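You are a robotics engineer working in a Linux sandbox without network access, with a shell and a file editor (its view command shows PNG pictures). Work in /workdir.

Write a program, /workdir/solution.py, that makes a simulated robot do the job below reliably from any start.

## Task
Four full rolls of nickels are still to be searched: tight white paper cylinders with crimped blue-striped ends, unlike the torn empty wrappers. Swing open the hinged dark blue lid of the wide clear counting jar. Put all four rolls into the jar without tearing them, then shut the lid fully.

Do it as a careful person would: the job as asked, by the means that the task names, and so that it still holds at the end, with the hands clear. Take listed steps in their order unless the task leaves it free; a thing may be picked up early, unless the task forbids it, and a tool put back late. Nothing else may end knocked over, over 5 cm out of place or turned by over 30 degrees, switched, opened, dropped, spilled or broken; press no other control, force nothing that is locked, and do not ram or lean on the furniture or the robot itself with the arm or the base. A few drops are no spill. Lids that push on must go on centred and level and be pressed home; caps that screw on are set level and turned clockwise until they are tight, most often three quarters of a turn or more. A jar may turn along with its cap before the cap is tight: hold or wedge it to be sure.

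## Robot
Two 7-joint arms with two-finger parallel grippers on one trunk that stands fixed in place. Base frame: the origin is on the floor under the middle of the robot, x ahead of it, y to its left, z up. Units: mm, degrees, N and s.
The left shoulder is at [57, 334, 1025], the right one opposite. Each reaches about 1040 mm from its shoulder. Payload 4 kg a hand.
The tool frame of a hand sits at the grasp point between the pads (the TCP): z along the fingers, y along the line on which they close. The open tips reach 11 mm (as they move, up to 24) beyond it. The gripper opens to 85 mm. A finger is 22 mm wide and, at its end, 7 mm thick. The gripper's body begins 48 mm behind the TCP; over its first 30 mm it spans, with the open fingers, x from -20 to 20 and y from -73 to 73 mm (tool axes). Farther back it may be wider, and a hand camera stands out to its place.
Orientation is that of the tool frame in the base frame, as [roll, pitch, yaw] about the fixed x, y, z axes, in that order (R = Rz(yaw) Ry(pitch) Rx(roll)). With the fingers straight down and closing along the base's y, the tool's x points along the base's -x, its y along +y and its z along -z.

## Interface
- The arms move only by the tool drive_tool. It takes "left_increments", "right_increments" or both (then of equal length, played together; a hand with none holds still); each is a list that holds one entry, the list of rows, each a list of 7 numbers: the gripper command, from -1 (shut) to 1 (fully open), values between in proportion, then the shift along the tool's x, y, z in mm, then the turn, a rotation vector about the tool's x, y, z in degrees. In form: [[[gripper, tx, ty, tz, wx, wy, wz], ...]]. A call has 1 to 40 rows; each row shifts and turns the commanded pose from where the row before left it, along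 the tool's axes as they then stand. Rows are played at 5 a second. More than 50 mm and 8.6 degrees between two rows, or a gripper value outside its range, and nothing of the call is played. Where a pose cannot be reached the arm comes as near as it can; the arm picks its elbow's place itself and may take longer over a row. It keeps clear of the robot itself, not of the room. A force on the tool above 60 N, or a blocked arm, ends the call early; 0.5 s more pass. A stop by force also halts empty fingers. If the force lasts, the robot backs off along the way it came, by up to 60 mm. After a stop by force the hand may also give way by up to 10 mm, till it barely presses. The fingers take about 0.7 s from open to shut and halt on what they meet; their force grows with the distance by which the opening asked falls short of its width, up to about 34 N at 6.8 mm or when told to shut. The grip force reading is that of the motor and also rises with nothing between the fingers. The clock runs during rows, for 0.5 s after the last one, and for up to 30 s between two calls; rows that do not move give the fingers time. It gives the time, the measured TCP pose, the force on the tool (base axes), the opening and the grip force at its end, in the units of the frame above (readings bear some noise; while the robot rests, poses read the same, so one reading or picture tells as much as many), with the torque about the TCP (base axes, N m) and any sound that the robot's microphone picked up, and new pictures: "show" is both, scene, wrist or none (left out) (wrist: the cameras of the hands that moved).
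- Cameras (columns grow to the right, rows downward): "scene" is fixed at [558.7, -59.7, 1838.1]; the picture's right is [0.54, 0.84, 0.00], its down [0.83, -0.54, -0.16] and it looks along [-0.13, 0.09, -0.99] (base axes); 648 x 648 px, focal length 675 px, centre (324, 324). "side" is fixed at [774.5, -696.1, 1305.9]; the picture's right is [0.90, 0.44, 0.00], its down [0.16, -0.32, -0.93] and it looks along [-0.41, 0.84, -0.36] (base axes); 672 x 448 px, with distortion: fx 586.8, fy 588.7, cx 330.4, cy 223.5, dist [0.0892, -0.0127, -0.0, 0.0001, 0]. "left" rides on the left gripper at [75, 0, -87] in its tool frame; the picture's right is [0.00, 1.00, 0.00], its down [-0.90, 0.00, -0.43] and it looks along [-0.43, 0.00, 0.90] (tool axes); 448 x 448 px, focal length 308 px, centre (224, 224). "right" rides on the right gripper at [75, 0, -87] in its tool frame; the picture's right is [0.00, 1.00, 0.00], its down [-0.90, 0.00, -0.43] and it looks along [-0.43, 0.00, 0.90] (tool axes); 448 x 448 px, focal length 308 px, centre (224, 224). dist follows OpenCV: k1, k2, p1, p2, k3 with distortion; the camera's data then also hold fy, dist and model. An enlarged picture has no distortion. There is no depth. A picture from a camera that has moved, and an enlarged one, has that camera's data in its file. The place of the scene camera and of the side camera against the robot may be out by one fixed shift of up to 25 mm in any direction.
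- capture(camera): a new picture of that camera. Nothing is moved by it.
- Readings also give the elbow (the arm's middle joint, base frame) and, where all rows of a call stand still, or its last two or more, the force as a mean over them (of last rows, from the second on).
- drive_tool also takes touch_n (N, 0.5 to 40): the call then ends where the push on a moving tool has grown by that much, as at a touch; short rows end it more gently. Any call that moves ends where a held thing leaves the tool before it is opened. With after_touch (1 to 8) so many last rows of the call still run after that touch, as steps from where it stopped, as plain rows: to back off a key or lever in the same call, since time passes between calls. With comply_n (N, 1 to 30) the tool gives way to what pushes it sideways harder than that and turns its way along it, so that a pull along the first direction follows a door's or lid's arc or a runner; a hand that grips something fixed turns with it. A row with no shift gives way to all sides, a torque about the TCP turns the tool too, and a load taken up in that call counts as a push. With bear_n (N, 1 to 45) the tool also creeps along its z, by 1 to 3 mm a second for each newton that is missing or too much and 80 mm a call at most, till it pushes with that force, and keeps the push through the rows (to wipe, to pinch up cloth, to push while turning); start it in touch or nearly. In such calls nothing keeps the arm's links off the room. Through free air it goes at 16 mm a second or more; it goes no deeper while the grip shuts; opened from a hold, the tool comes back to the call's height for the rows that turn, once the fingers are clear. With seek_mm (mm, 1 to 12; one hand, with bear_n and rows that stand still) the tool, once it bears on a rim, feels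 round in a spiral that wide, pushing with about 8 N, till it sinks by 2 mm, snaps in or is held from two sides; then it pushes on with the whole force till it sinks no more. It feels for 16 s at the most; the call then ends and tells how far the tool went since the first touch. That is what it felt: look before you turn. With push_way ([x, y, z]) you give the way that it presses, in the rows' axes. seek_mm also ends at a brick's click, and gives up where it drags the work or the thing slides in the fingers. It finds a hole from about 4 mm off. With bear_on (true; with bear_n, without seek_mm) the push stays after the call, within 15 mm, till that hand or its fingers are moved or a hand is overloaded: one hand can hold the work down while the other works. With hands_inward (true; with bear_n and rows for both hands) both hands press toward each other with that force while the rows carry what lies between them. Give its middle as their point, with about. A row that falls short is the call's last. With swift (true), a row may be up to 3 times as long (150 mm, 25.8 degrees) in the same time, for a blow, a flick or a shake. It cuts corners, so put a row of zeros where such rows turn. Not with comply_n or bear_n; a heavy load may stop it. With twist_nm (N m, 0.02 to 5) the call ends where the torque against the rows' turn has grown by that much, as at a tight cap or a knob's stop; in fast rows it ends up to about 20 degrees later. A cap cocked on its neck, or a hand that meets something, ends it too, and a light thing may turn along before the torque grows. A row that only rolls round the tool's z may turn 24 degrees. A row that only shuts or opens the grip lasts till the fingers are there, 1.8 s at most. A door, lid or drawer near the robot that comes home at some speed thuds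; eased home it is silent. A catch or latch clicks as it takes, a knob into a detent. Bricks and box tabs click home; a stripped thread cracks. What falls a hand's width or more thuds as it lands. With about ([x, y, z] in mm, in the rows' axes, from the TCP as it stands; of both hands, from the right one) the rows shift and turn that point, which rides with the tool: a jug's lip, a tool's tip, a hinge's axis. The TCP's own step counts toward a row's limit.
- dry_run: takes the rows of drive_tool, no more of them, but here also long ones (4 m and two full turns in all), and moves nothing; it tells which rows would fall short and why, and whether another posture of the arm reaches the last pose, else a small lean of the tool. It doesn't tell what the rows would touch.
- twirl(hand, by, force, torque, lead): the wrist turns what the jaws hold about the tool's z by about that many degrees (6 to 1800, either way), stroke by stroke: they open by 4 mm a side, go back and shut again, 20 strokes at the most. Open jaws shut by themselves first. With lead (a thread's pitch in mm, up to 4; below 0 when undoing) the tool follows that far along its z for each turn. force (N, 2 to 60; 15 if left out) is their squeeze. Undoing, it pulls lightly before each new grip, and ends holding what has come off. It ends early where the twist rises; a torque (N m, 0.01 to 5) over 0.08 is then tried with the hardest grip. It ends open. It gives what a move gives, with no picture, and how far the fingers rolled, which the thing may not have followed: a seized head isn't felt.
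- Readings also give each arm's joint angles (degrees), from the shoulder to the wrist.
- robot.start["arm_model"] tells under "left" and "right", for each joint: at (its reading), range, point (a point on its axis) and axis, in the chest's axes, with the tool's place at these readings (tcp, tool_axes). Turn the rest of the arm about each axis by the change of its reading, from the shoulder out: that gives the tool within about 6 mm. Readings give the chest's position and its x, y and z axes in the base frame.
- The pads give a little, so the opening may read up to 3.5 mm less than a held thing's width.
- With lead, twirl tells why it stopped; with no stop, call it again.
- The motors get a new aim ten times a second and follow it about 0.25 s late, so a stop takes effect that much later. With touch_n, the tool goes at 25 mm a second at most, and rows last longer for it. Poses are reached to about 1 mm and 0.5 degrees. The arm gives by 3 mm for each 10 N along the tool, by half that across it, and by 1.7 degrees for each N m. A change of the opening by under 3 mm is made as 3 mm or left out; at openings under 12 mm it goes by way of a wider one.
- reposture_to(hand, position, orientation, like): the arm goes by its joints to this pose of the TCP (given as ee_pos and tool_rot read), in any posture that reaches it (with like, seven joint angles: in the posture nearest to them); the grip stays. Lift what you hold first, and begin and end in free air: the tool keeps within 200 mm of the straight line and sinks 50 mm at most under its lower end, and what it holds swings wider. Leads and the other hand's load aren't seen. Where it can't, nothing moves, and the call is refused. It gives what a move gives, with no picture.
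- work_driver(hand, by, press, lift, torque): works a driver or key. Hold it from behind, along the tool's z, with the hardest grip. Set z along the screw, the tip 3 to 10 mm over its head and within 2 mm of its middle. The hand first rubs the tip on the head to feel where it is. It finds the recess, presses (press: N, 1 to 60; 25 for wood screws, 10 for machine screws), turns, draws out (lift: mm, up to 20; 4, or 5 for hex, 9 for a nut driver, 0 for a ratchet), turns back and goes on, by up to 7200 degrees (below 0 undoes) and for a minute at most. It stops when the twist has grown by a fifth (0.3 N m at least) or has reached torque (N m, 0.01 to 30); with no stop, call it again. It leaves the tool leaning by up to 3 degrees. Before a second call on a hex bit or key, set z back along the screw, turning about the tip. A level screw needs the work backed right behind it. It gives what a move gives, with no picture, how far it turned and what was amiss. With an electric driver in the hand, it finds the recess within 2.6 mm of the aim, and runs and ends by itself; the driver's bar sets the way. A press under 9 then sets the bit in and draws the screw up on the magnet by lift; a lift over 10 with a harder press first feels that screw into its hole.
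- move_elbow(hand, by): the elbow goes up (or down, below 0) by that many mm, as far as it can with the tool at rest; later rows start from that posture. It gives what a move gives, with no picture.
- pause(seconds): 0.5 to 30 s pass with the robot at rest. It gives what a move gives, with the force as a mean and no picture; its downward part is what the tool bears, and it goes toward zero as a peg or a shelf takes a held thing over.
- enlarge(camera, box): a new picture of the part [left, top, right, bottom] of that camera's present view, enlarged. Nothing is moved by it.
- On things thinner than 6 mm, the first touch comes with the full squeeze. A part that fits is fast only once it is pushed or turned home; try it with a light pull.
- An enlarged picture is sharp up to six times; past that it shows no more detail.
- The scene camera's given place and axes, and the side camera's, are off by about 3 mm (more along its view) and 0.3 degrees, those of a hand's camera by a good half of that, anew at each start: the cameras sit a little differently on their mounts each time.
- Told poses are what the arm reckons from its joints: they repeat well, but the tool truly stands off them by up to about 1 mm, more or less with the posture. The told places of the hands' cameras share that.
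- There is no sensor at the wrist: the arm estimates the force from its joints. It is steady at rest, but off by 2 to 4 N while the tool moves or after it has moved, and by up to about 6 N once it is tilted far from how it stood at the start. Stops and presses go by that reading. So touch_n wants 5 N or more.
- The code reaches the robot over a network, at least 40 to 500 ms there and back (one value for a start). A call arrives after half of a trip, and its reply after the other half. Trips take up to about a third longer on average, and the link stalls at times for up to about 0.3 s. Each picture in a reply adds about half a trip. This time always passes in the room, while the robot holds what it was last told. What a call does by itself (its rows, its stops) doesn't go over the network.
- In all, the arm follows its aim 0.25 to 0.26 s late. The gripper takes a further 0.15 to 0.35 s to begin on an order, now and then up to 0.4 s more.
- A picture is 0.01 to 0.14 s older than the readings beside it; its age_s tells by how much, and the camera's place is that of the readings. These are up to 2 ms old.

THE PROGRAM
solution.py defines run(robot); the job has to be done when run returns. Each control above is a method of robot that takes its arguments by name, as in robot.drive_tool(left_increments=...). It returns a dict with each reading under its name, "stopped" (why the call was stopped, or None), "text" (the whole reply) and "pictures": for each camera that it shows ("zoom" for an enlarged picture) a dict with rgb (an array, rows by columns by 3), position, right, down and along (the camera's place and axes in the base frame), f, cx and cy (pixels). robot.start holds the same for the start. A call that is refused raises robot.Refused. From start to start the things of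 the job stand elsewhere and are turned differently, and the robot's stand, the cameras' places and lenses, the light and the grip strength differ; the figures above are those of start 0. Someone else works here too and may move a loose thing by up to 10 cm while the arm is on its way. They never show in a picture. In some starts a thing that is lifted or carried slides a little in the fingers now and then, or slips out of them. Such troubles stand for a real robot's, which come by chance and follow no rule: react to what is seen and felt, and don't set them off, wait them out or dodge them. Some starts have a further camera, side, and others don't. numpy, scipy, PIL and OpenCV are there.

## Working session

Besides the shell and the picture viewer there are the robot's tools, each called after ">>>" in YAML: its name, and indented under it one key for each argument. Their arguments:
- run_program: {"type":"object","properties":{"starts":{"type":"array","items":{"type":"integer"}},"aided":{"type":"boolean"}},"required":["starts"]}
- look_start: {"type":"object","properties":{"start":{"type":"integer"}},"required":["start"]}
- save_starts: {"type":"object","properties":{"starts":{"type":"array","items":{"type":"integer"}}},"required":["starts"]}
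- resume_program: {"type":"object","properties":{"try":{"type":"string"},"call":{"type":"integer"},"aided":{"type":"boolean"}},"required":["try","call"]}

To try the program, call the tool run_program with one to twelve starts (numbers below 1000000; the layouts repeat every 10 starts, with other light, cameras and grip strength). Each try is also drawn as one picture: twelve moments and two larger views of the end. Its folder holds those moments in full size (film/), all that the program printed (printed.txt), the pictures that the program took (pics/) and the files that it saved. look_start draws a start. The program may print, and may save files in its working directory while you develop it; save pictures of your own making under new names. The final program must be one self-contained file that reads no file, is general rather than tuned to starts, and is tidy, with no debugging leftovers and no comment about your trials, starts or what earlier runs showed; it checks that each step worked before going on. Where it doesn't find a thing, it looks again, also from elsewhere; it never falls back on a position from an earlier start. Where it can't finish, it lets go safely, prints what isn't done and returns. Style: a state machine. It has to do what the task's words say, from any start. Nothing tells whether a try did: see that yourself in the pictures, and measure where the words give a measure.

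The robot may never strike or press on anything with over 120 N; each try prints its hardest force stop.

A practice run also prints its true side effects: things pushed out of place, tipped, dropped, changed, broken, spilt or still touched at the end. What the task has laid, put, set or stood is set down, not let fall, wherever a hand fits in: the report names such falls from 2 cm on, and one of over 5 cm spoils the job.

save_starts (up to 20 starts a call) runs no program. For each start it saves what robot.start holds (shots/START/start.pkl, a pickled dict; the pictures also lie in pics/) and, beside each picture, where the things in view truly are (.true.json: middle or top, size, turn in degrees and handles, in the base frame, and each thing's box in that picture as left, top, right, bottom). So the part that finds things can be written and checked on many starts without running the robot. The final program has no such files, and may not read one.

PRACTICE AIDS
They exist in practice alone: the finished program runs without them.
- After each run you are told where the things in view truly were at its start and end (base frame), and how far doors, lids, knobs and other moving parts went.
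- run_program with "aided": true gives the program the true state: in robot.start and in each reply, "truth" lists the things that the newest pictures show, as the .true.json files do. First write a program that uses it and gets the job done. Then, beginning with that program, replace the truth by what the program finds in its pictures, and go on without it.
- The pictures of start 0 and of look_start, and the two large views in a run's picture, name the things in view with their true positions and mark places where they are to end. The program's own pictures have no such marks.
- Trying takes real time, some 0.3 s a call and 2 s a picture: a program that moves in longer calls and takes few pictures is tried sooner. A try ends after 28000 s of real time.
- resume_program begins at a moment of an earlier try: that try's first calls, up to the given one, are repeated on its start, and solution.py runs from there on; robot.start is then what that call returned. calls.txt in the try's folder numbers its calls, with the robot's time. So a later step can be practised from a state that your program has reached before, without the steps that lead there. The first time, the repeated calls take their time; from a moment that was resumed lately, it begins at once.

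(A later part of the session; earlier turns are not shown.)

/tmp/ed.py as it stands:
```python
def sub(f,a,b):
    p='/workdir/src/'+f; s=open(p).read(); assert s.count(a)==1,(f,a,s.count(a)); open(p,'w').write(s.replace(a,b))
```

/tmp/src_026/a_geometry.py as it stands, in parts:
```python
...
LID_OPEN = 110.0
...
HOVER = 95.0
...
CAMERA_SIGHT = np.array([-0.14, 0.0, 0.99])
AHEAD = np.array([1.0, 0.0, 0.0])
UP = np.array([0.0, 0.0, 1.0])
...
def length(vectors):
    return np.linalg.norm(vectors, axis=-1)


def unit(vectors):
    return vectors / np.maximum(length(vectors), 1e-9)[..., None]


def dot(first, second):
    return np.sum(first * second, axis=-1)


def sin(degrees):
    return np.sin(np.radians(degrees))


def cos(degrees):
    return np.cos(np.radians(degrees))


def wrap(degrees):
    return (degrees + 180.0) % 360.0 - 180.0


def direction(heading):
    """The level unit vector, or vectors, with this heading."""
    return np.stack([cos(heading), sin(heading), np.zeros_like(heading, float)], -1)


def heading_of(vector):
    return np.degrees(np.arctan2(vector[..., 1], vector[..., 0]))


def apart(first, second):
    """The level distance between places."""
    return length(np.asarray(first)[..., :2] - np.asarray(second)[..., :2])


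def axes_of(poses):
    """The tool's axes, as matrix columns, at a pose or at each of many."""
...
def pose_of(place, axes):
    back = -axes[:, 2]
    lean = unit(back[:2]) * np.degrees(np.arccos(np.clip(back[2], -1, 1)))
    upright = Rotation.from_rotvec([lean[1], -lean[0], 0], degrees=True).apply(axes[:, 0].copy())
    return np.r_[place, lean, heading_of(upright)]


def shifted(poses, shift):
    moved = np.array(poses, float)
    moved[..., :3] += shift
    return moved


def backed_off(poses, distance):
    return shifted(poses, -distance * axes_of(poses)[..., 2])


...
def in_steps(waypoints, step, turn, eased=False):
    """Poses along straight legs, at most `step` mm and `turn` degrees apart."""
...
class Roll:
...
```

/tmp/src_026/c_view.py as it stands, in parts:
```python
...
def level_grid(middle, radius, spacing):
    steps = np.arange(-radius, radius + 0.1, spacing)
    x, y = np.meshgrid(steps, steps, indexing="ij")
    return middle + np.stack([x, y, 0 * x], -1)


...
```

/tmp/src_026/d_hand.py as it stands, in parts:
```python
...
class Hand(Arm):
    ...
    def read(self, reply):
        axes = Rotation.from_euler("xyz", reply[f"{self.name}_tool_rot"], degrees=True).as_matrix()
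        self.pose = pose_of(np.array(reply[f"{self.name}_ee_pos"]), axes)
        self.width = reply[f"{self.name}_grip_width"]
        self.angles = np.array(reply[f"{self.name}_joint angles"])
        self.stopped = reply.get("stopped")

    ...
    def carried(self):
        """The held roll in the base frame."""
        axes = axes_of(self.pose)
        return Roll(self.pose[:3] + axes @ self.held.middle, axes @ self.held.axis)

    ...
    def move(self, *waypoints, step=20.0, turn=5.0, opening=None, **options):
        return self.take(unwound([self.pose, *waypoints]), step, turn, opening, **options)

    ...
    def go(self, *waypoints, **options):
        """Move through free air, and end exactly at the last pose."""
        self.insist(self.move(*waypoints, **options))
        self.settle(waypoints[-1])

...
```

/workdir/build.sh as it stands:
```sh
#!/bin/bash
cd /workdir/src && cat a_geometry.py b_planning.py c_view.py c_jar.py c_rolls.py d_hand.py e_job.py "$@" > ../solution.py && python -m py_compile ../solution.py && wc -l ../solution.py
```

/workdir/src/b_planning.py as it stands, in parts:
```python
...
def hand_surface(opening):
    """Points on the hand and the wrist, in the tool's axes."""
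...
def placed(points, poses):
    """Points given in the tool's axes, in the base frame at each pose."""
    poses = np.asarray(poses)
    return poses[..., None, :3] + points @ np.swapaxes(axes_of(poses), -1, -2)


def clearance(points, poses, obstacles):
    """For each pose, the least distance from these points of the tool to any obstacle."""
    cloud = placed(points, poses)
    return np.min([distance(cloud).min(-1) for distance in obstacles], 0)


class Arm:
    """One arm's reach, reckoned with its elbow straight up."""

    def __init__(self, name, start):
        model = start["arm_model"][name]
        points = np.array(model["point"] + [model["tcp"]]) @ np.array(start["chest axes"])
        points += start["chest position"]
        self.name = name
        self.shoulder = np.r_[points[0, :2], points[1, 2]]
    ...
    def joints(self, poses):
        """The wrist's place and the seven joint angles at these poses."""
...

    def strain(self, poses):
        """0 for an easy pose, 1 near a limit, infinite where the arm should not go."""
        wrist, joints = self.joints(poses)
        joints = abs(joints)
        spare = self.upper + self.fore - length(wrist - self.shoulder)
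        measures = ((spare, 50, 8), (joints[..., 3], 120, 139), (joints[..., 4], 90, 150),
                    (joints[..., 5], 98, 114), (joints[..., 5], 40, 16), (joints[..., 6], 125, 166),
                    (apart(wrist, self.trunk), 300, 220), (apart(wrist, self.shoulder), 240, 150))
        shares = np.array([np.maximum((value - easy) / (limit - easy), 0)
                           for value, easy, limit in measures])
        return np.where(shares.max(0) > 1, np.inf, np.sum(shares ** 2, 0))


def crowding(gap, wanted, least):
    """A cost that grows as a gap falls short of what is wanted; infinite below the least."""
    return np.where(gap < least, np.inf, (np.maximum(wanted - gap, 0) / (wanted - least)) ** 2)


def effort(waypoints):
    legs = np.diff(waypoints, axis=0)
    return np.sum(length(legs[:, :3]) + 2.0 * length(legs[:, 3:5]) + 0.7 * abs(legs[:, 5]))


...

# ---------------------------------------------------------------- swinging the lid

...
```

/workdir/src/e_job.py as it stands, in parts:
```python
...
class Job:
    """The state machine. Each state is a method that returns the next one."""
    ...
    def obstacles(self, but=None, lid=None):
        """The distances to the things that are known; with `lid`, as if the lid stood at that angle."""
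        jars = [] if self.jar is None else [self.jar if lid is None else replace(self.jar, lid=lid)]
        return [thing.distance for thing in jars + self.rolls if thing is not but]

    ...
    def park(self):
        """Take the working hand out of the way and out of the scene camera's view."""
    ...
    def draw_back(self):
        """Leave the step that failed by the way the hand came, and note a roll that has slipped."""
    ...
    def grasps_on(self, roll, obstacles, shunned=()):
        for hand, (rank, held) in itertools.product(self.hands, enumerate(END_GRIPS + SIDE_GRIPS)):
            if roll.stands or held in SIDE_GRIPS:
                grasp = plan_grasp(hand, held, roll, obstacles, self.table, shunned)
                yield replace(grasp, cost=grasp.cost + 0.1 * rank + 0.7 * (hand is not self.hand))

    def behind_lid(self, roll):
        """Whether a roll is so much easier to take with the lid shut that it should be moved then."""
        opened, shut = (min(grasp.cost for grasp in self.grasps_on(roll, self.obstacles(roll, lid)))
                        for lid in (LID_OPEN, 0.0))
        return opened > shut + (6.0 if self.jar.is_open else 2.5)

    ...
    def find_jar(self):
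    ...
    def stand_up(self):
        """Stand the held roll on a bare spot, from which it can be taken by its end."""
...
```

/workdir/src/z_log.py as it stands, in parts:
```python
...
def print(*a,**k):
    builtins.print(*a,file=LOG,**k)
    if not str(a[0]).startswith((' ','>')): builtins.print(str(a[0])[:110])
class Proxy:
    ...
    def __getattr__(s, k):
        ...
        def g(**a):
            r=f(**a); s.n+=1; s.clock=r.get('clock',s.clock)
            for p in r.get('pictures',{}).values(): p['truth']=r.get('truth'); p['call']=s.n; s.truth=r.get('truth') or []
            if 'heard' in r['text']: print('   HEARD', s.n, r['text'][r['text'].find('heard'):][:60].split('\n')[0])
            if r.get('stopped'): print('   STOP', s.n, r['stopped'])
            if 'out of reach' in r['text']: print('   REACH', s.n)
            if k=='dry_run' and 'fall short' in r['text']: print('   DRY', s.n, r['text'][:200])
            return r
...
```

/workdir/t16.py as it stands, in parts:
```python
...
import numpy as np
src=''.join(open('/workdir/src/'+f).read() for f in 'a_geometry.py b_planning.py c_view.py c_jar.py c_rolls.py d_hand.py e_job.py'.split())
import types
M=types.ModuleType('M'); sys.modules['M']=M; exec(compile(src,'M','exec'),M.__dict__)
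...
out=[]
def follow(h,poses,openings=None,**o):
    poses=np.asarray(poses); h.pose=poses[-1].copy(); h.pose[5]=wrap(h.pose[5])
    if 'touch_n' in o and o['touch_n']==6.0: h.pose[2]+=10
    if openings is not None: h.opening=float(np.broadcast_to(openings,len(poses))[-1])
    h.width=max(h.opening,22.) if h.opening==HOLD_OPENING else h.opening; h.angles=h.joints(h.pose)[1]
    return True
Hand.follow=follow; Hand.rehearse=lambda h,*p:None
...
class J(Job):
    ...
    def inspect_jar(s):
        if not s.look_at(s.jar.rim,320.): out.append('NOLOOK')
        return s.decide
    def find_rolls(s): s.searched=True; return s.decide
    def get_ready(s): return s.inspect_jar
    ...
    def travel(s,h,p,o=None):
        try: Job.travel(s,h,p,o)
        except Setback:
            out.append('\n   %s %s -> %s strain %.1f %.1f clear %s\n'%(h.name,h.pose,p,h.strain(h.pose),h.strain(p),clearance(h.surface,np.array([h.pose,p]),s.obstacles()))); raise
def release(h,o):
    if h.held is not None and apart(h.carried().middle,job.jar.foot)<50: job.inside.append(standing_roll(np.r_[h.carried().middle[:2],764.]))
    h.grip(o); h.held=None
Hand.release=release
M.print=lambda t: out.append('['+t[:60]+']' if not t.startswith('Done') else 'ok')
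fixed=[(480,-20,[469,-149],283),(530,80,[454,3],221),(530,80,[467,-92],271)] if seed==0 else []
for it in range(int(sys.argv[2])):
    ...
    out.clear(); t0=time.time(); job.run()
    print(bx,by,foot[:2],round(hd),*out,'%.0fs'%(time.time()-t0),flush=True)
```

```bash
cd /workdir; cat > /tmp/e3.py <<'EOF'
import sys; sys.path.insert(0,'/tmp')
from ed import sub
p='/workdir/src/b_planning.py'; s=open(p).read()
a=s.index('def effort(waypoints)'); b=s.index('# ---------------------------------------------------------------- swinging the lid')
s=s[:a]+'''def effort(routes):
    legs = np.diff(routes, axis=-2)
    return np.sum(length(legs[..., :3]) + 2.0 * length(legs[..., 3:5]) + 0.7 * abs(legs[..., 5]), -1)


def arches(arm, start, end):
    """Routes of six poses: the straight one, and arches that back off, rise, swerve and lean on the way."""
    toward_shoulder = unit((arm.shoulder - (start + end)[:3] / 2)[:2])
    swerves = np.vstack([np.zeros(3)] + [size * direction(np.arange(0.0, 360.0, 45.0)) for size in (90, 180)])
    routes = [[[start] * 3 + [end] * 3]]
    for first, rise, climb, descent, spun, lean in itertools.product(
            (start, backed_off(start, HOVER)), (0, 50, 110, 190), (0, 0.5, 1), (0, 0.5, 1),
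            (0.5, 0.1, 0.9), (None, 0.0, 25.0)):
        height = max(first[2], end[2]) + rise
        route = np.array([start, first, first, (first + end) / 2, end, end])
        route[2:5, 2] += np.array([climb, 1, descent]) * (height - route[2:5, 2])
        route[3, 5] = start[5] + spun * (end[5] - start[5])
        if lean is not None:
            route[3, 3:5] = lean * toward_shoulder
        routes.append(np.repeat(route[None], len(swerves), 0))
        routes[-1][:, 3, :3] += swerves
    return np.vstack(routes)


def plan_route(arm, start, goal, points, obstacles, margin=22.0):
    """The shortest route from pose to pose that is free and in reach, turning either way round.

    Where an end is closer to something than the margin, the route should draw away from it.
    """
    ends = np.array([start, goal])
    end_gaps = clearance(points, ends, obstacles) - 3.0
    least = min(6.0, *end_gaps)
    allowed = max(min(arm.strain(start), 3.0), arm.strain(goal)) + 0.3

    def closeness(poses):
        gaps = clearance(points, poses, obstacles)
        wanted = (end_gaps + 0.15 * length(poses[:, None, :3] - ends[:, :3])).min(1).clip(max=margin)
        return np.inf if gaps.min() < least else 40.0 * max((wanted - gaps).max(), 0)

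    nearest = wrap(goal[5] - start[5])
    routes = np.vstack([arches(arm, start, np.r_[goal[:5], start[5] + spin])
                        for spin in (nearest, nearest - np.copysign(360.0, nearest))])
    best, best_cost = None, np.inf
    for route in routes[np.argsort(effort(routes), kind="stable")]:
        if effort(route) >= best_cost:
            break
        poses = in_steps(route, 12.0, 5.0)[1:]
        if not len(poses):
            return route
        strain = arm.strain(poses)
        if np.isinf(arm.strain(start)):
            strain = strain[min(np.argmax(np.isfinite(strain)), 10):]
        cost = effort(route) + 250.0 * max(strain.max() - allowed, 0)
        if cost < best_cost and cost + closeness(poses[::6]) < best_cost:
            cost += closeness(poses)
            if cost < best_cost:
                best, best_cost = route, cost
    return best


'''+s[b:]
open(p,'w').write(s)
sub('e_job.py','''        opened, shut = (min(grasp.cost for grasp in self.grasps_on(roll, self.obstacles(roll, lid)))
                        for lid in (LID_OPEN, 0.0))
''','''        opened, shut = (min(grasp.cost for grasp in self.grasps_on(roll, obstacles)) for obstacles in
                        ([replace(self.jar, lid=LID_OPEN).distance], self.obstacles(but=roll, lid=0.0)))
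''')
s=open('/workdir/t16.py').read()
s=s.replace("if seed==0 else []","""if seed==0 else [(580,80,[448,-128],175),(530,-20,[444,-138],108),(530,30,[456,-255],349),(480,30,[408,-87],276),(530,-20,[455,-235],237),(580,30,[487,-32],75),(530,-20,[520,-187],40),(580,30,[507,-67],28),(530,30,[536,-218],83),(530,80,[488,-19],124)] if seed==3 else [(530,-20,[450,-115],-125),(580,30,[530,-113],-96),(580,-20,[485,-125],-102),(580,30,[563,-91],-114),(580,-20,[445,-75],-159),(480,30,[402,-51],-194),(580,80,[452,-4],-210),(530,80,[467,-92],271),(480,30,[489,-99],-57)] if seed==4 else []""")
s=s.replace("M.print=","""_pr=M.plan_route; RT=[]
def pr(arm,a,b,pts,ob):
    t=time.time(); r=_pr(arm,a,b,pts,ob); t=time.time()-t
    if r is not None:
        g=clearance(pts,in_steps(r,6,3),ob); e=min(g[0],g[-1],22)
        if g.min()<e-5: out.append('(gap %.0f/%.0f)'%(g.min(),e))
    RT.append(t); return r
M.plan_route=pr
M.print=""").replace("'%.0fs'%(time.time()-t0),flush=True)","'%.0fs routes %.0f max %.0f'%(time.time()-t0,sum(RT),max(RT)),flush=True); RT.clear()")
open('/workdir/t16.py','w').write(s)
EOF
python /tmp/e3.py; (OMP_NUM_THREADS=1 timeout 560 python t16.py 3 10 > /tmp/p1.txt 2>&1 &) ; OMP_NUM_THREADS=1 timeout 560 python t16.py 4 9 > /tmp/p2.txt 2>&1; sleep 8; cat /tmp/p1.txt /tmp/p2.txt | cut -c1-260 | uniq
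```

```text
580 80 [ 448. -128.] 175 openr r0:0 r0:0 r2:0 l0:1 r2:1 l1:1 shutr ok 9s routes 2 max 0
530 -20 [ 444. -138.] 108 openr r0:0 r0:0 r2:1 r0:0 r2:0 r1:0 shutr ok 9s routes 1 max 0
530 30 [ 456. -255.] 349 openl l0:0 r1:1 r2:0 r0:0 r2:0 r0:0 shutl ok 9s routes 1 max 0
480 30 [408. -87.] 276 openr r1:1 r0:0 r8:3 r1:0 r2:0 l0:1 shutr ok 18s routes 10 max 7
530 -20 [ 455. -235.] 237 openr r0:0 r0:0 r2:1 r0:0 r2:0 r1:0 shutr ok 15s routes 7 max 2
580 30 [487. -32.] 75 openl l0:0 l0:0 l7:1 l0:0 r2:1 r0:0 shutl ok 9s routes 1 max 0
530 -20 [ 520. -187.] 40 openl l0:0 r0:1 r2:1 r1:0 r2:0 r0:0 shutl ok 9s routes 1 max 0
580 30 [507. -67.] 28 openl l0:0 l0:0 l2:1 l0:0 r2:1 r0:0 shutl ok 10s routes 2 max 0
530 30 [ 536. -218.] 83 openr r0:0 r0:0 r2:1 r1:0 r2:0 r1:0 shutr ok 10s routes 2 max 1
530 80 [488. -19.] 124 openr r0:0 r0:0 r3:0 r0:0 r2:0 r0:0 shutr ok 10s routes 2 max 0
530 -20 [ 450. -115.] -125 r8:1 openl l2:1 l0:0 (gap 16/22) l0:0 l1:0 r2:1 r1:0 shutl ok 35s routes 24 max 11
580 30 [ 530. -113.] -96 r8:1 openr r1:0 r0:0 (gap 14/21) r0:0 r2:0 l0:1 shutr ok 40s routes 30 max 15
580 -20 [ 485. -125.] -102 openr r1:1 r0:0 r8:3 r0:0 r2:0 l0:1 shutr ok 33s routes 25 max 19
580 30 [563. -91.] -114 l8:2 openl l5:1 l1:0 l0:0 r0:1 r2:0 r1:0 (gap 17/22) shutl ok 45s routes 34 max 15
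580 -20 [445. -75.] -159 openl l1:0 l0:0 l8:1 l0:0 r2:1 r0:0 shutl ok 32s routes 24 max 18
480 30 [402. -51.] -194 r8:1 openl 
   left [ 430.  530. 1155.    0.    0.    0.] -> [279. -51. 976. -49. -39. -82.] strain 0.0 0.7 clear [443.  73.]
 [open_lid: no free way for the left hand] openr r1:0 r0:0 r0:0 r2:0 l0:1 shutl ok 32s routes 20 max 18
580 80 [452.  -4.] -210 openl l1:0 l0:0 r2:1 (gap 9/18) r0:0 r2:0 r0:1 shutl ok 29s routes 21 max 18
530 80 [467. -92.] 271 openr r0:0 r0:0 r2:1 r0:0 r2:0 l0:1 shutr ok 22s routes 14 max 6
480 30 [489. -99.] -57 r8:1 openr r0:3 r1:0 r0:0 r2:0 r0:0 shutr ok 37s routes 27 max 25
```

```bash
cd /workdir; python - <<'EOF'
s=open('t16.py').read()
s=s.replace("    poses=np.asarray(poses); h.pose=","""    poses=np.asarray(poses)
    w,j=h.joints(poses); el=h.shoulder+h.upper*(sin(j[:,1])[:,None]*direction(h.sense*j[:,0])+cos(j[:,1])[:,None]*UP)
    seg=w[:,None]+np.linspace(0,1,12)[:,None]*(el-w)[:,None]
    FA.append(min(d(seg).min() for d in job.obstacles())-50)
    h.pose=""").replace("out=[]\n","out=[]; FA=[]\n",1).replace("flush=True); RT.clear()","'fore %.0f'%min(FA),flush=True); RT.clear(); FA.clear()")
open('t16.py','w').write(s)
EOF
(OMP_NUM_THREADS=1 timeout 1700 python t16.py 5 100 > /tmp/p1.txt 2>&1 &) ; OMP_NUM_THREADS=1 timeout 1700 python t16.py 6 70 > /tmp/p2.txt 2>&1; sleep 8; wc -l /tmp/p1.txt /tmp/p2.txt
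```

```text
Still running in the background as job /tmp/bash_jobs.1000/9927de33d529 (pid 6338).
```

```bash
cd /workdir; for f in /tmp/p1.txt /tmp/p2.txt; do echo $f $(grep -c ' ok ' $f) $(grep -c 'Not done' $f); grep -E '\[[a-zN]|UNWIND|NOLOOK|gap [0-9]/|fore (-|[0-9]$|[12][0-9]$)' $f | cut -c1-250 | uniq; grep -o 'fore .*' $f | awk '{print $2}' | sort -n | head -8 | xargs; done; grep -cE '^[0-9]+ -?[0-9]+ \[[^]]*\] -?[0-9]+ [rl][0-9]' /tmp/p1.txt
```

```text
/tmp/p1.txt 100 0
480 30 [ 474. -172.] 177 openr r0:0 r0:0 r2:0 r0:0 r2:0 r0:0 shutr ok 10s routes 2 max 1 fore 12
580 -20 [ 484. -120.] 183 r8:1 openr r1:0 r0:0 r0:0 r2:0 l0:1 shutr ok 14s routes 4 max 2 fore 13
480 30 [445. -99.] 167 openr r0:0 r0:0 r2:1 r0:0 r2:0 l0:1 shutr ok 10s routes 2 max 0 fore 19
580 -20 [ 539. -293.] 249 openr r0:0 r0:0 r2:1 r1:0 r2:0 r0:0 shutr ok 18s routes 10 max 4 fore 14
480 30 [ 466. -175.] 257 openr r0:0 r0:0 r2:1 r0:0 r2:0 l0:1 shutr ok 23s routes 14 max 5 fore 26
480 30 [ 474. -170.] 199 openr r0:0 r1:0 r2:0 r0:0 r2:0 r0:0 shutr ok 12s routes 4 max 2 fore 16
480 80 [ 471. -185.] 190 openr r1:0 r0:0 r2:0 r0:0 r2:0 r0:0 shutr ok 11s routes 3 max 2 fore 9
580 30 [546. -74.] 339 openr r1:0 r0:0 r3:1 r0:0 r2:0 r1:0 shutr ok 11s routes 2 max 0 fore 29
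480 -20 [ 420. -201.] 300 openr r1:0 r0:0 r2:1 r0:0 r2:0 r0:0 shutr ok 10s routes 2 max 0 fore 24
580 -20 [ 525. -197.] 215 openl r0:1 r1:0 r2:1 r0:0 r2:0 r0:0 shutl ok 13s routes 4 max 1 fore -3
480 80 [470. -99.] 140 openr r0:0 r0:0 r2:0 r0:0 r2:0 r0:0 shutr ok 9s routes 1 max 0 fore 18
530 30 [422. -47.] 342 openr r0:0 r0:0 r2:1 r0:0 r2:0 r1:0 shutr ok 10s routes 1 max 0 fore 23
 [take_roll: no free way for the right hand] r7:1 r0:0 r2:0 r1:0 shutl ok 46s routes 38 max 21 fore 57
530 80 [404. -24.] 170 openl l0:0 l1:0 r2:1 (gap 9/19) r0:0 r2:0 r0:0 shutl ok 29s routes 21 max 18 fore 52
530 80 [ 419. -154.] 210 openr r0:0 r0:0 r2:0 r0:0 r2:0 r0:0 shutr ok 11s routes 3 max 1 fore 28
530 30 [ 493. -148.] 236 openl l0:0 l1:0 l2:1 r0:1 r2:0 r0:0 shutl ok 22s routes 13 max 4 fore 14
530 30 [395. -97.] 188 openl l0:0 l1:0 l2:1 l0:0 r2:1 r0:0 shutl ok 11s routes 4 max 1 fore 19
580 30 [ 471. -107.] 210 openr r0:0 r0:0 r8:1 r0:0 r2:0 r0:0 shutr ok 13s routes 5 max 3 fore 10
480 -20 [ 493. -179.] 208 openl l0:0 l0:0 l2:1 r0:1 r2:0 r0:0 shutl ok 11s routes 2 max 0 fore -1
580 -20 [ 459. -109.] 279 openr r0:0 r1:0 r7:1 r1:0 r2:0 r0:0 shutr ok 10s routes 2 max 0 fore 20
-3 -1 9 10 12 13 14 14
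/tmp/p2.txt 61 0
 [put_in_jar: no free way for the left hand] l1:0 l0:0 r2:1 r0:0 shutl ok 66s routes 56 max 26 fore 108
480 -20 [ 485. -128.] -94 r8:3 openr [take_roll: neither hand can take the roll to the jar] [take_roll: neither hand can take the roll to the jar] r0:0 r0:0 r2:0 r0:0 r2:0 l0:1 shutr ok 38s routes 22 max 8 fore 82
580 -20 [ 490. -147.] -171 openr r0:0 r1:0 r7:1 r0:0 r2:0 r0:0 shutr ok 13s routes 4 max 1 fore 7
530 -20 [ 447. -144.] -162 r8:1 openr r1:0 (gap 13/18) r0:0 r0:0 r2:0 r0:0 shutr ok 33s routes 23 max 18 fore 21
 [take_roll: no free way for the right hand] r8:4 r0:0 r2:0 r0:0 shutl ok 33s routes 24 max 21 fore 73
480 -20 [ 490. -173.] -151 openl l0:0 l0:0 l2:1 r0:1 r2:0 r0:0 shutl ok 10s routes 2 max 0 fore -2
 [open_lid: no free way for the left hand] openr r4:1 r1:0 r0:0 r0:0 r2:0 r0:0 shutl ok 36s routes 22 max 18 fore 34
480 30 [405. -41.] -102 r8:1 openr r2:1 r1:0 r0:0 r0:0 r2:0 l0:1 shutr ok 38s routes 27 max 10 fore 20
480 30 [ 487. -116.] -151 openr r0:0 r0:0 r2:2 r0:0 r2:0 r0:0 shutr ok 13s routes 4 max 2 fore -5
580 -20 [ 503. -139.] -171 openr r0:0 r1:0 r2:3 r0:0 r2:0 r0:0 shutr ok 12s routes 3 max 1 fore 3
580 30 [460. -27.] -202 openr r1:0 r0:0 r8:3 l0:1 r2:1 r0:0 shutr ok 11s routes 3 max 1 fore 13
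480 80 [396.  11.] -101 openr r4:1 r1:0 r0:0 l8:2 l0:0 r2:1 r0:0 shutr ok 18s routes 7 max 4 fore 10
-5 -2 3 7 10 13 20 21
2
```

```bash
cd /workdir; grep -n 'clearance(' src/[a-e]*.py; grep -n 'joints(' src/*.py
```

```text
src/b_planning.py:41:def clearance(points, poses, obstacles):
src/b_planning.py:135:    end_gaps = clearance(points, ends, obstacles) - 3.0
src/b_planning.py:140:        gaps = clearance(points, poses, obstacles)
src/b_planning.py:255:        cost = (arm.strain(poses).max() + crowding(clearance(points, poses[:7], obstacles).min(), 25, 10)
src/b_planning.py:324:                    + 2 * crowding(clearance(points, path[:, 0], [jar.wall_distance]), 6.0, 1.5)
src/b_planning.py:325:                    + 2 * crowding(clearance(points, path, [jar.lid_distance]).min(1), 10.0, 2.0))
src/b_planning.py:327:                cost = cost + crowding(clearance(points, path[:, 0], [roll.distance]), 2.0, 0.0)
src/b_planning.py:340:            + 4 * crowding(clearance(points, path, obstacles).min(1), 18.0, 1.0))
src/e_job.py:152:            if clearance(hand.surface, pose, self.obstacles() + [self.above(place[2])]) > 25.0:
src/b_planning.py:64:    def joints(self, poses):
src/b_planning.py:89:        wrist, joints = self.joints(poses)
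src/d_hand.py:31:        return abs(self.angles - self.joints(self.pose)[1]).max() > 80.0
src/d_hand.py:122:                                          like=self.joints(self.rest)[1].tolist()))
src/z_dbg.py:7:    h=job.hands[0]; print(h.pose,h.joints(h.pose)[1],h.strain(h.pose))
src/z_dbg.py:10:    for p in P[:26:3]: print(p,h.joints(p)[1],h.strain(p).round(2))
src/z_log.py:33:        h=self.hand; print('>',name,self.robot.n,round(self.robot.clock),h.name[0],'dev',round(abs(h.angles-h.joints(h.pose)[1]).max()),h.angles.round().astype(int).tolist() if h.twisted else '')
```

```bash
cd /workdir; cat > /tmp/e4.py <<'EOF'
import sys; sys.path.insert(0,'/tmp')
from ed import sub
p='/workdir/src/b_planning.py'; s=open(p).read()
a=s.index('def clearance(points'); b=s.index('class Arm:')
s=s[:a]+s[b:]
a=s.index('    def joints(self, poses):'); b=s.index('    def strain(self')
s=s[:a]+'''    def elbow_and_wrist(self, poses):
        wrist = backed_off(poses, self.hand)[..., :3]
        span, line = length(wrist - self.shoulder)[..., None], unit(wrist - self.shoulder)
        along = np.minimum((span ** 2 + self.upper ** 2 - self.fore ** 2) / (2 * span), self.upper)
        upward = unit(UP - line[..., 2:] * line)
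        return self.shoulder + along * line + np.sqrt(self.upper ** 2 - along ** 2) * upward, wrist

    def joints(self, poses):
        """The wrist's place and the seven joint angles at these poses."""
        def twist(first, second, about):
            return np.degrees(np.arctan2(dot(np.cross(first, second), about), dot(first, second)))

        x, _, tool = np.moveaxis(axes_of(poses), -1, 0)
        elbow, wrist = self.elbow_and_wrist(poses)
        upper, forearm = unit(elbow - self.shoulder), unit(wrist - elbow)
        level, bend = unit(np.cross(UP, wrist - self.shoulder)), unit(np.cross(forearm, tool))
        return wrist, np.stack([
            self.sense * heading_of(wrist - self.shoulder), twist(UP, upper, level), 0 * wrist[..., 0],
            twist(upper, forearm, level), -self.sense * twist(level, bend, forearm),
            twist(forearm, tool, bend), -self.sense * twist(np.cross(tool, bend), x, tool)], -1)

    def clearance(self, points, poses, obstacles):
        """For each pose, the least distance from these points of the tool, or the forearm, to any obstacle."""
        elbow, wrist = self.elbow_and_wrist(poses)
        forearm = wrist[..., None, :] + np.linspace(0.1, 0.7, 7)[:, None] * (elbow - wrist)[..., None, :]
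        cloud = placed(points, poses)
        return np.min([np.minimum(distance(cloud).min(-1), (distance(forearm) - FOREARM_ROOM).min(-1))
                       for distance in obstacles], 0)

'''+s[b:]
s=s.replace('= clearance(','= arm.clearance(').replace('crowding(clearance(','crowding(arm.clearance(')
open(p,'w').write(s)
sub('e_job.py','if clearance(hand.surface','if hand.clearance(hand.surface')
sub('a_geometry.py','''AHEAD = np.array''','''
# The room that the forearm needs around its line; more toward the elbow, which may stray.
FOREARM_ROOM = np.linspace(58.0, 90.0, 7)

AHEAD = np.array''')
sub('z_log.py','''            if r.get('stopped')''','''            if k=='drive_tool' and JOB.jar is not None:
                h=JOB.hand; ax=Rotation.from_euler("xyz", r[h.name+"_tool_rot"], degrees=True).as_matrix(); ps=pose_of(np.array(r[h.name+"_ee_pos"]),ax)
                e,w=h.elbow_and_wrist(ps); e2=np.array(r[h.name+'_elbow']); t=np.linspace(0,1,15)[:,None]
                g=[min(d(w+t*(x-w)).min() for d in JOB.obstacles())-48 for x in (e,e2)]
                if min(g)<45 or e2[2]<e[2]-120: print('   FORE',s.n,np.round(g),e2-e)
            if r.get('stopped')''')
s=open('/workdir/t16.py').read()
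s=s.replace("clearance(h.surface","h.clearance(h.surface").replace("g=clearance(","g=arm.clearance(")
s=s.replace("    FA.append(min(d(seg).min() for d in job.obstacles())-50)\n","    FA.append(min(d(seg).min() for d in job.obstacles())-50)\n    if FA[-1]<20: out.append('(F%.0f)'%FA[-1])\n")
open('/workdir/t16.py','w').write(s)
EOF
python /tmp/e4.py; cat > /tmp/c.py <<'EOF'
import sys,pickle,glob,types,numpy as np
def load(d,n):
    M=types.ModuleType(n); sys.modules[n]=M; exec(''.join(open(d+f).read() for f in ('a_geometry.py','b_planning.py')),M.__dict__); return M
A=load('/tmp/src_026/','A'); B=load('/workdir/src/','B')
s=pickle.load(open('/workdir/shots/0/start.pkl','rb')); r=np.random.default_rng(0)
P=np.c_[r.uniform(300,800,999),r.uniform(-400,400,999),r.uniform(780,1200,999),r.uniform(-50,50,(999,2)),r.uniform(-180,180,999)]
for n in ('left','right'):
    a,b=A.Arm(n,s),B.Arm(n,s); ok=np.isfinite(a.strain(P)); print(ok.sum(),abs(a.joints(P)[1]-b.joints(P)[1])[ok].max(0),(ok!=np.isfinite(b.strain(P))).sum(), b.joints(P[0])[1].shape, b.clearance(B.hand_surface(30),P[0],[lambda p:p[...,2]]))
EOF
python /tmp/c.py; ./build.sh z_log.py; (OMP_NUM_THREADS=1 timeout 560 python t16.py 3 10 > /tmp/p1.txt 2>&1 &) ; OMP_NUM_THREADS=1 timeout 560 python t16.py 4 9 > /tmp/p2.txt 2>&1; sleep 8; cat /tmp/p1.txt /tmp/p2.txt | cut -c1-260 | uniq
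```

```text
398 [1.42108547e-14 6.39488462e-14 0.00000000e+00 1.59872116e-13
 9.94759830e-14 1.27897692e-13 9.94759830e-14] 0 (7,) 782.6489868889856
432 [1.42108547e-14 7.10542736e-14 0.00000000e+00 1.24344979e-13
 8.52651283e-14 7.10542736e-14 1.13686838e-13] 0 (7,) 782.6489868889856
1636 ../solution.py
580 80 [ 448. -128.] 175 openr r0:0 r0:0 r2:0 l0:1 r2:1 l1:1 shutr ok 13s routes 2 max 0 fore 115
530 -20 [ 444. -138.] 108 openr r0:0 r0:0 r2:1 r0:0 r2:0 r1:0 shutr ok 12s routes 2 max 0 fore 36
530 30 [ 456. -255.] 349 openl l0:0 r1:1 r2:0 r0:0 r2:0 r0:0 shutl ok 11s routes 2 max 0 fore 105
480 30 [408. -87.] 276 openr r1:1 r0:0 r8:3 r1:0 r2:0 l0:1 shutr ok 24s routes 14 max 9 fore 48
530 -20 [ 455. -235.] 237 openr r0:0 r0:0 r2:1 r0:0 r2:0 r1:0 shutr ok 19s routes 9 max 4 fore 36
580 30 [487. -32.] 75 openl l0:0 l0:0 l7:1 l0:0 r2:1 r0:0 shutl ok 12s routes 1 max 0 fore 59
530 -20 [ 520. -187.] 40 openl l0:0 r0:1 r2:1 r1:0 r2:0 r0:0 shutl ok 11s routes 1 max 0 fore 84
580 30 [507. -67.] 28 openl l0:0 l0:0 l2:1 l0:0 r2:1 r0:0 shutl ok 11s routes 2 max 0 fore 70
530 30 [ 536. -218.] 83 openr r0:0 r0:0 r2:1 r1:0 r2:0 r1:0 shutr ok 12s routes 2 max 1 fore 84
530 80 [488. -19.] 124 openr r0:0 r0:0 r3:0 r0:0 r2:0 r0:0 shutr ok 12s routes 2 max 0 fore 112
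530 -20 [ 450. -115.] -125 r8:1 openl l2:1 l0:0 (gap 16/22) l0:0 l1:0 r2:1 r1:0 shutl ok 50s routes 36 max 16 fore 58
580 30 [ 530. -113.] -96 r8:1 openr r1:0 r0:0 (gap 14/21) r0:0 r2:0 l0:1 shutr ok 55s routes 43 max 21 fore 83
580 -20 [ 485. -125.] -102 openr r1:1 r0:0 r8:3 r0:0 r2:0 l0:1 shutr ok 44s routes 34 max 26 fore 42
580 30 [563. -91.] -114 l8:2 openl l5:1 l1:0 l0:0 r0:1 r2:0 r1:0 (gap 17/22) shutl ok 61s routes 47 max 20 fore 98
580 -20 [445. -75.] -159 openl l1:0 l0:0 l8:1 l0:0 r2:1 r0:0 shutl ok 46s routes 35 max 27 fore 48
480 30 [402. -51.] -194 r8:1 openl 
   left [ 430.  530. 1155.    0.    0.    0.] -> [279. -51. 976. -49. -39. -82.] strain 0.0 0.7 clear [443.  73.]
 [open_lid: no free way for the left hand] openr r1:0 r0:0 r0:0 r2:0 l0:1 shutl ok 38s routes 25 max 23 fore 43
580 80 [452.  -4.] -210 openl l1:0 l0:0 r2:1 (gap 9/18) r0:0 r2:0 r0:1 shutl ok 37s routes 28 max 24 fore 65
530 80 [467. -92.] 271 openr r0:0 r0:0 r5:1 r0:0 r2:0 l0:1 shutr ok 28s routes 18 max 8 fore 24
480 30 [489. -99.] -57 r8:1 openr r0:3 r1:0 r0:0 r2:0 r0:0 shutr ok 45s routes 34 max 31 fore 57
```

```bash
cd /workdir; cat > src/z_prelude.py <<'EOF'

def run(robot):
    """test only: first put one standing and one lying roll behind the hinge, then do the job afresh"""
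    global JOB
    JOB=job=Job(Proxy(robot))
    job.get_ready(); job.find_jar(); job.inspect_jar(); job.find_rolls()
    jar=job.jar
    def fetch(stands):
        job.roll=min([r for r in job.rolls if r.stands==stands],key=lambda r:apart(r.middle,jar.foot))
        st=job.inspect_roll
        while job.hand.held is None: st=st()
    try:
        spot=jar.foot-102*jar.front
        fetch(True); job.standing_spots=lambda *a:[(spot,0)]; job.stand_up(); del job.standing_spots
        fetch(False); h=job.hand; c=h.carried()
        grid=sorted(level_grid(np.r_[c.middle[:2],job.table+11.5],150,15).reshape(-1,3),key=lambda p:apart(p,c.middle))
        for p in grid:
            r=Roll(p,c.axis); ps=shifted(h.pose,p-c.middle)
            if p[0]<c.middle[0]-45 and p[1]>jar.foot[1]+40 and h.clearance(h.surface,np.array([ps,backed_off(ps,50),backed_off(ps,95)]),job.obstacles()).min()>20 and job.behind_lid(r):
                print('   lay at',p); break
        else: ps=shifted(h.pose,-25*UP); print('   no place')
        job.travel(h,shifted(ps,40*UP)); h.move(shifted(ps,-8*UP),step=2.,touch_n=6.); h.release(50.); h.go(backed_off(h.pose,95))
    except Setback as e:
        print('prelude:',e); job.draw_back()
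    job.rolls=[]; job.searched=False; job.spots=[]; job.failed_grasps=[]; job.park()
    print('   PRELUDE END',job.robot.n)
    job.get_ready=job.find_jar
    job.run()
EOF
./build.sh z_log.py z_prelude.py; (OMP_NUM_THREADS=1 timeout 3000 python t16.py 5 100 > /tmp/p1.txt 2>&1 &)
```

```text
1664 ../solution.py
```

>>> run_program:
  starts: [3,4,10,13]
  aided: true

```text
start 3: the program ran to its end; ended at 690 s after 318 calls; force stops 0; side effects: none; picture: runs/027_start3/film.png
truly, at the start (base frame, mm): counting jar lid middle [408.0, -88.0, 897.0], turned to -0.0 degrees (shut 0.0, open 110.0); nickel roll middle [610.0, 31.0, 774.0], turned -90.0 degrees; counting jar middle [408.0, -87.0, 825.0], turned 6.0 degrees; nickel roll middle [615.0, 141.0, 774.0], turned -90.0 degrees; nickel roll middle [480.0, 30.0, 800.0], turned -90.0 degrees; nickel roll middle [480.0, 150.0, 800.0], turned -90.0 degrees; jar reset button middle [405.0, -57.0, 904.0], slid to -0.0 (shut 0.0, open 2.0); crimped wrapper end middle [480.0, 30.0, 833.0], turned -90.0 degrees; crimped wrapper end middle [480.0, 150.0, 833.0], turned -90.0 degrees; crimped wrapper end middle [577.0, 31.0, 774.0], turned -90.0 degrees; nickel middle [630.0, -240.0, 765.0], turned -90.0 degrees; nickel middle [630.0, -267.0, 765.0], turned -40.0 degrees; coin tray middle [645.0, -270.0, 773.0], turned -90.0 degrees; nickel middle [658.0, -240.0, 765.0], turned 60.0 degrees; nickel middle [630.0, -294.0, 765.0], turned 10.0 degrees
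truly, at the end (base frame, mm): counting jar lid middle [408.0, -88.0, 897.0], turned to -0.0 degrees (shut 0.0, open 110.0); nickel roll middle [421.0, -71.0, 804.0], turned -30.0 degrees; counting jar middle [408.0, -87.0, 825.0], turned 6.0 degrees; nickel roll middle [392.0, -105.0, 804.0], turned 31.0 degrees; nickel roll middle [385.0, -70.0, 804.0], turned 107.0 degrees; nickel roll middle [424.0, -101.0, 804.0], turned -105.0 degrees; pen middle [620.0, -580.0, 765.0], turned -70.0 degrees; index card middle [625.0, -440.0, 760.0], turned -90.0 degrees
truly, parts that move: counting jar lid turns from 0 (shut) to 110 (open) degrees: -0 at the start, -0 to 110 on the way, -0 at the end; jar reset button slides from 0 (shut) to 2 (open) mm: -0 at the start, -0 to -0 on the way, -0 at the end; left coin feeler slides from 0 (shut) to 5 (open) mm: -0 at the start, -0 to -0 on the way, -0 at the end; right coin feeler slides from 0 (shut) to 5 (open) mm: -0 at the start, -0 to -0 on the way, -0 at the end
stand_up: the roll slipped out of the right hand
Done: all four rolls are in the jar and its lid is shut.

start 4: the program ran to its end; ended at 588 s after 274 calls; force stops 0; side effects: none; picture: runs/027_start4/film.png
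truly, at the start (base frame, mm): counting jar lid middle [454.0, -236.0, 897.0], turned to -0.0 degrees (shut 0.0, open 110.0); nickel roll middle [660.0, -19.0, 774.0], turned -90.0 degrees; counting jar middle [455.0, -235.0, 825.0], turned -33.0 degrees; nickel roll middle [665.0, 91.0, 774.0], turned -90.0 degrees; nickel roll middle [530.0, -20.0, 800.0], turned -90.0 degrees; nickel roll middle [530.0, 100.0, 800.0], turned -90.0 degrees; jar reset button middle [471.0, -210.0, 904.0], slid to -0.0 (shut 0.0, open 2.0); crimped wrapper end middle [530.0, 100.0, 833.0], turned -90.0 degrees; crimped wrapper end middle [530.0, -20.0, 833.0], turned -90.0 degrees
truly, at the end (base frame, mm): counting jar lid middle [454.0, -236.0, 897.0], turned to -0.0 degrees (shut 0.0, open 110.0); nickel roll middle [480.0, -230.0, 804.0], turned -120.0 degrees; counting jar middle [455.0, -235.0, 825.0], turned -33.0 degrees; nickel roll middle [432.0, -240.0, 804.0], turned -90.0 degrees; nickel roll middle [451.0, -214.0, 804.0], turned 1.0 degrees; nickel roll middle [459.0, -255.0, 804.0], turned -135.0 degrees; right coin feeler middle [465.0, -241.0, 895.0], slid to -0.0 (shut 0.0, open 5.0); left coin feeler middle [445.0, -229.0, 895.0], slid to -0.0 (shut 0.0, open 5.0); jar reset button middle [471.0, -210.0, 904.0], slid to -0.0 (shut 0.0, open 2.0); crimped wrapper end middle [459.0, -255.0, 837.0], turned -135.0 degrees; crimped wrapper end middle [432.0, -240.0, 837.0], turned -90.0 degrees; crimped wrapper end middle [480.0, -230.0, 837.0], turned -120.0 degrees; crimped wrapper end middle [451.0, -214.0, 837.0], turned 1.0 degrees
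truly, parts that move: counting jar lid turns from 0 (shut) to 110 (open) degrees: -0 at the start, -0 to 110 on the way, -0 at the end; jar reset button slides from 0 (shut) to 2 (open) mm: -0 at the start, -0 to -0 on the way, -0 at the end; left coin feeler slides from 0 (shut) to 5 (open) mm: -0 at the start, -0 to -0 on the way, -0 at the end; right coin feeler slides from 0 (shut) to 5 (open) mm: -0 at the start, -0 to -0 on the way, -0 at the end
Done: all four rolls are in the jar and its lid is shut.

start 10: the program ran to its end; ended at 592 s after 290 calls; force stops 0; side effects: none; picture: runs/027_start10/film.png
truly, at the start (base frame, mm): counting jar lid middle [447.0, -128.0, 897.0], turned to -0.0 degrees (shut 0.0, open 110.0); nickel roll middle [710.0, 81.0, 774.0], turned -90.0 degrees; counting jar middle [448.0, -128.0, 825.0], turned -95.0 degrees; nickel roll middle [715.0, 191.0, 774.0], turned -90.0 degrees; nickel roll middle [580.0, 80.0, 800.0], turned -90.0 degrees; nickel roll middle [580.0, 200.0, 800.0], turned -90.0 degrees; jar reset button middle [478.0, -131.0, 904.0], slid to -0.0 (shut 0.0, open 2.0)
truly, at the end (base frame, mm): counting jar lid middle [449.0, -129.0, 897.0], turned to -0.0 degrees (shut 0.0, open 110.0); nickel roll middle [436.0, -142.0, 804.0], turned 43.0 degrees; counting jar middle [450.0, -129.0, 825.0], turned -93.0 degrees; nickel roll middle [467.0, -115.0, 804.0], turned 75.0 degrees; nickel roll middle [437.0, -113.0, 804.0], turned -135.0 degrees; nickel roll middle [467.0, -145.0, 804.0], turned 150.0 degrees
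truly, parts that move: counting jar lid turns from 0 (shut) to 110 (open) degrees: -0 at the start, -0 to 110 on the way, -0 at the end; jar reset button slides from 0 (shut) to 2 (open) mm: -0 at the start, -0 to -0 on the way, -0 at the end; left coin feeler slides from 0 (shut) to 5 (open) mm: -0 at the start, -0 to -0 on the way, -0 at the end; right coin feeler slides from 0 (shut) to 5 (open) mm: -0 at the start, -0 to -0 on the way, -0 at the end; small loupe lens turns from 0 (shut) to -170 (open) degrees: -0 at the start, -0 to -0 on the way, -0 at the end
Done: all four rolls are in the jar and its lid is shut.

start 13: the program ran to its end; ended at 586 s after 270 calls; force stops 0; side effects: none; picture: runs/027_start13/film.png
truly, at the start (base frame, mm): counting jar lid middle [408.0, -88.0, 897.0], turned to -0.0 degrees (shut 0.0, open 110.0); nickel roll middle [610.0, 31.0, 774.0], turned -90.0 degrees; counting jar middle [408.0, -87.0, 825.0], turned 6.0 degrees; nickel roll middle [615.0, 141.0, 774.0], turned -90.0 degrees; nickel roll middle [480.0, 30.0, 800.0], turned -90.0 degrees; nickel roll middle [480.0, 150.0, 800.0], turned -90.0 degrees; crimped wrapper end middle [480.0, 150.0, 833.0], turned -90.0 degrees; jar reset button middle [405.0, -57.0, 904.0], slid to -0.0 (shut 0.0, open 2.0); crimped wrapper end middle [480.0, 30.0, 833.0], turned -90.0 degrees; crimped wrapper end middle [582.0, 141.0, 774.0], turned -90.0 degrees; crimped wrapper end middle [577.0, 31.0, 774.0], turned -90.0 degrees
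truly, at the end (base frame, mm): counting jar lid middle [408.0, -88.0, 897.0], turned to -0.0 degrees (shut 0.0, open 110.0); nickel roll middle [424.0, -70.0, 804.0], turned -41.0 degrees; counting jar middle [408.0, -87.0, 825.0], turned 6.0 degrees; nickel roll middle [394.0, -107.0, 804.0], turned 15.0 degrees; nickel roll middle [392.0, -72.0, 804.0], turned 135.0 degrees; nickel roll middle [426.0, -101.0, 804.0], turned -105.0 degrees; pen middle [620.0, -580.0, 765.0], turned -70.0 degrees; index card middle [625.0, -440.0, 760.0], turned -90.0 degrees
truly, parts that move: counting jar lid turns from 0 (shut) to 110 (open) degrees: -0 at the start, -0 to 110 on the way, -0 at the end; jar reset button slides from 0 (shut) to 2 (open) mm: -0 at the start, -0 to -0 on the way, -0 at the end; left coin feeler slides from 0 (shut) to 5 (open) mm: -0 at the start, -0 to -0 on the way, -0 at the end; right coin feeler slides from 0 (shut) to 5 (open) mm: -0 at the start, -0 to -0 on the way, -0 at the end
Done: all four rolls are in the jar and its lid is shut.
```

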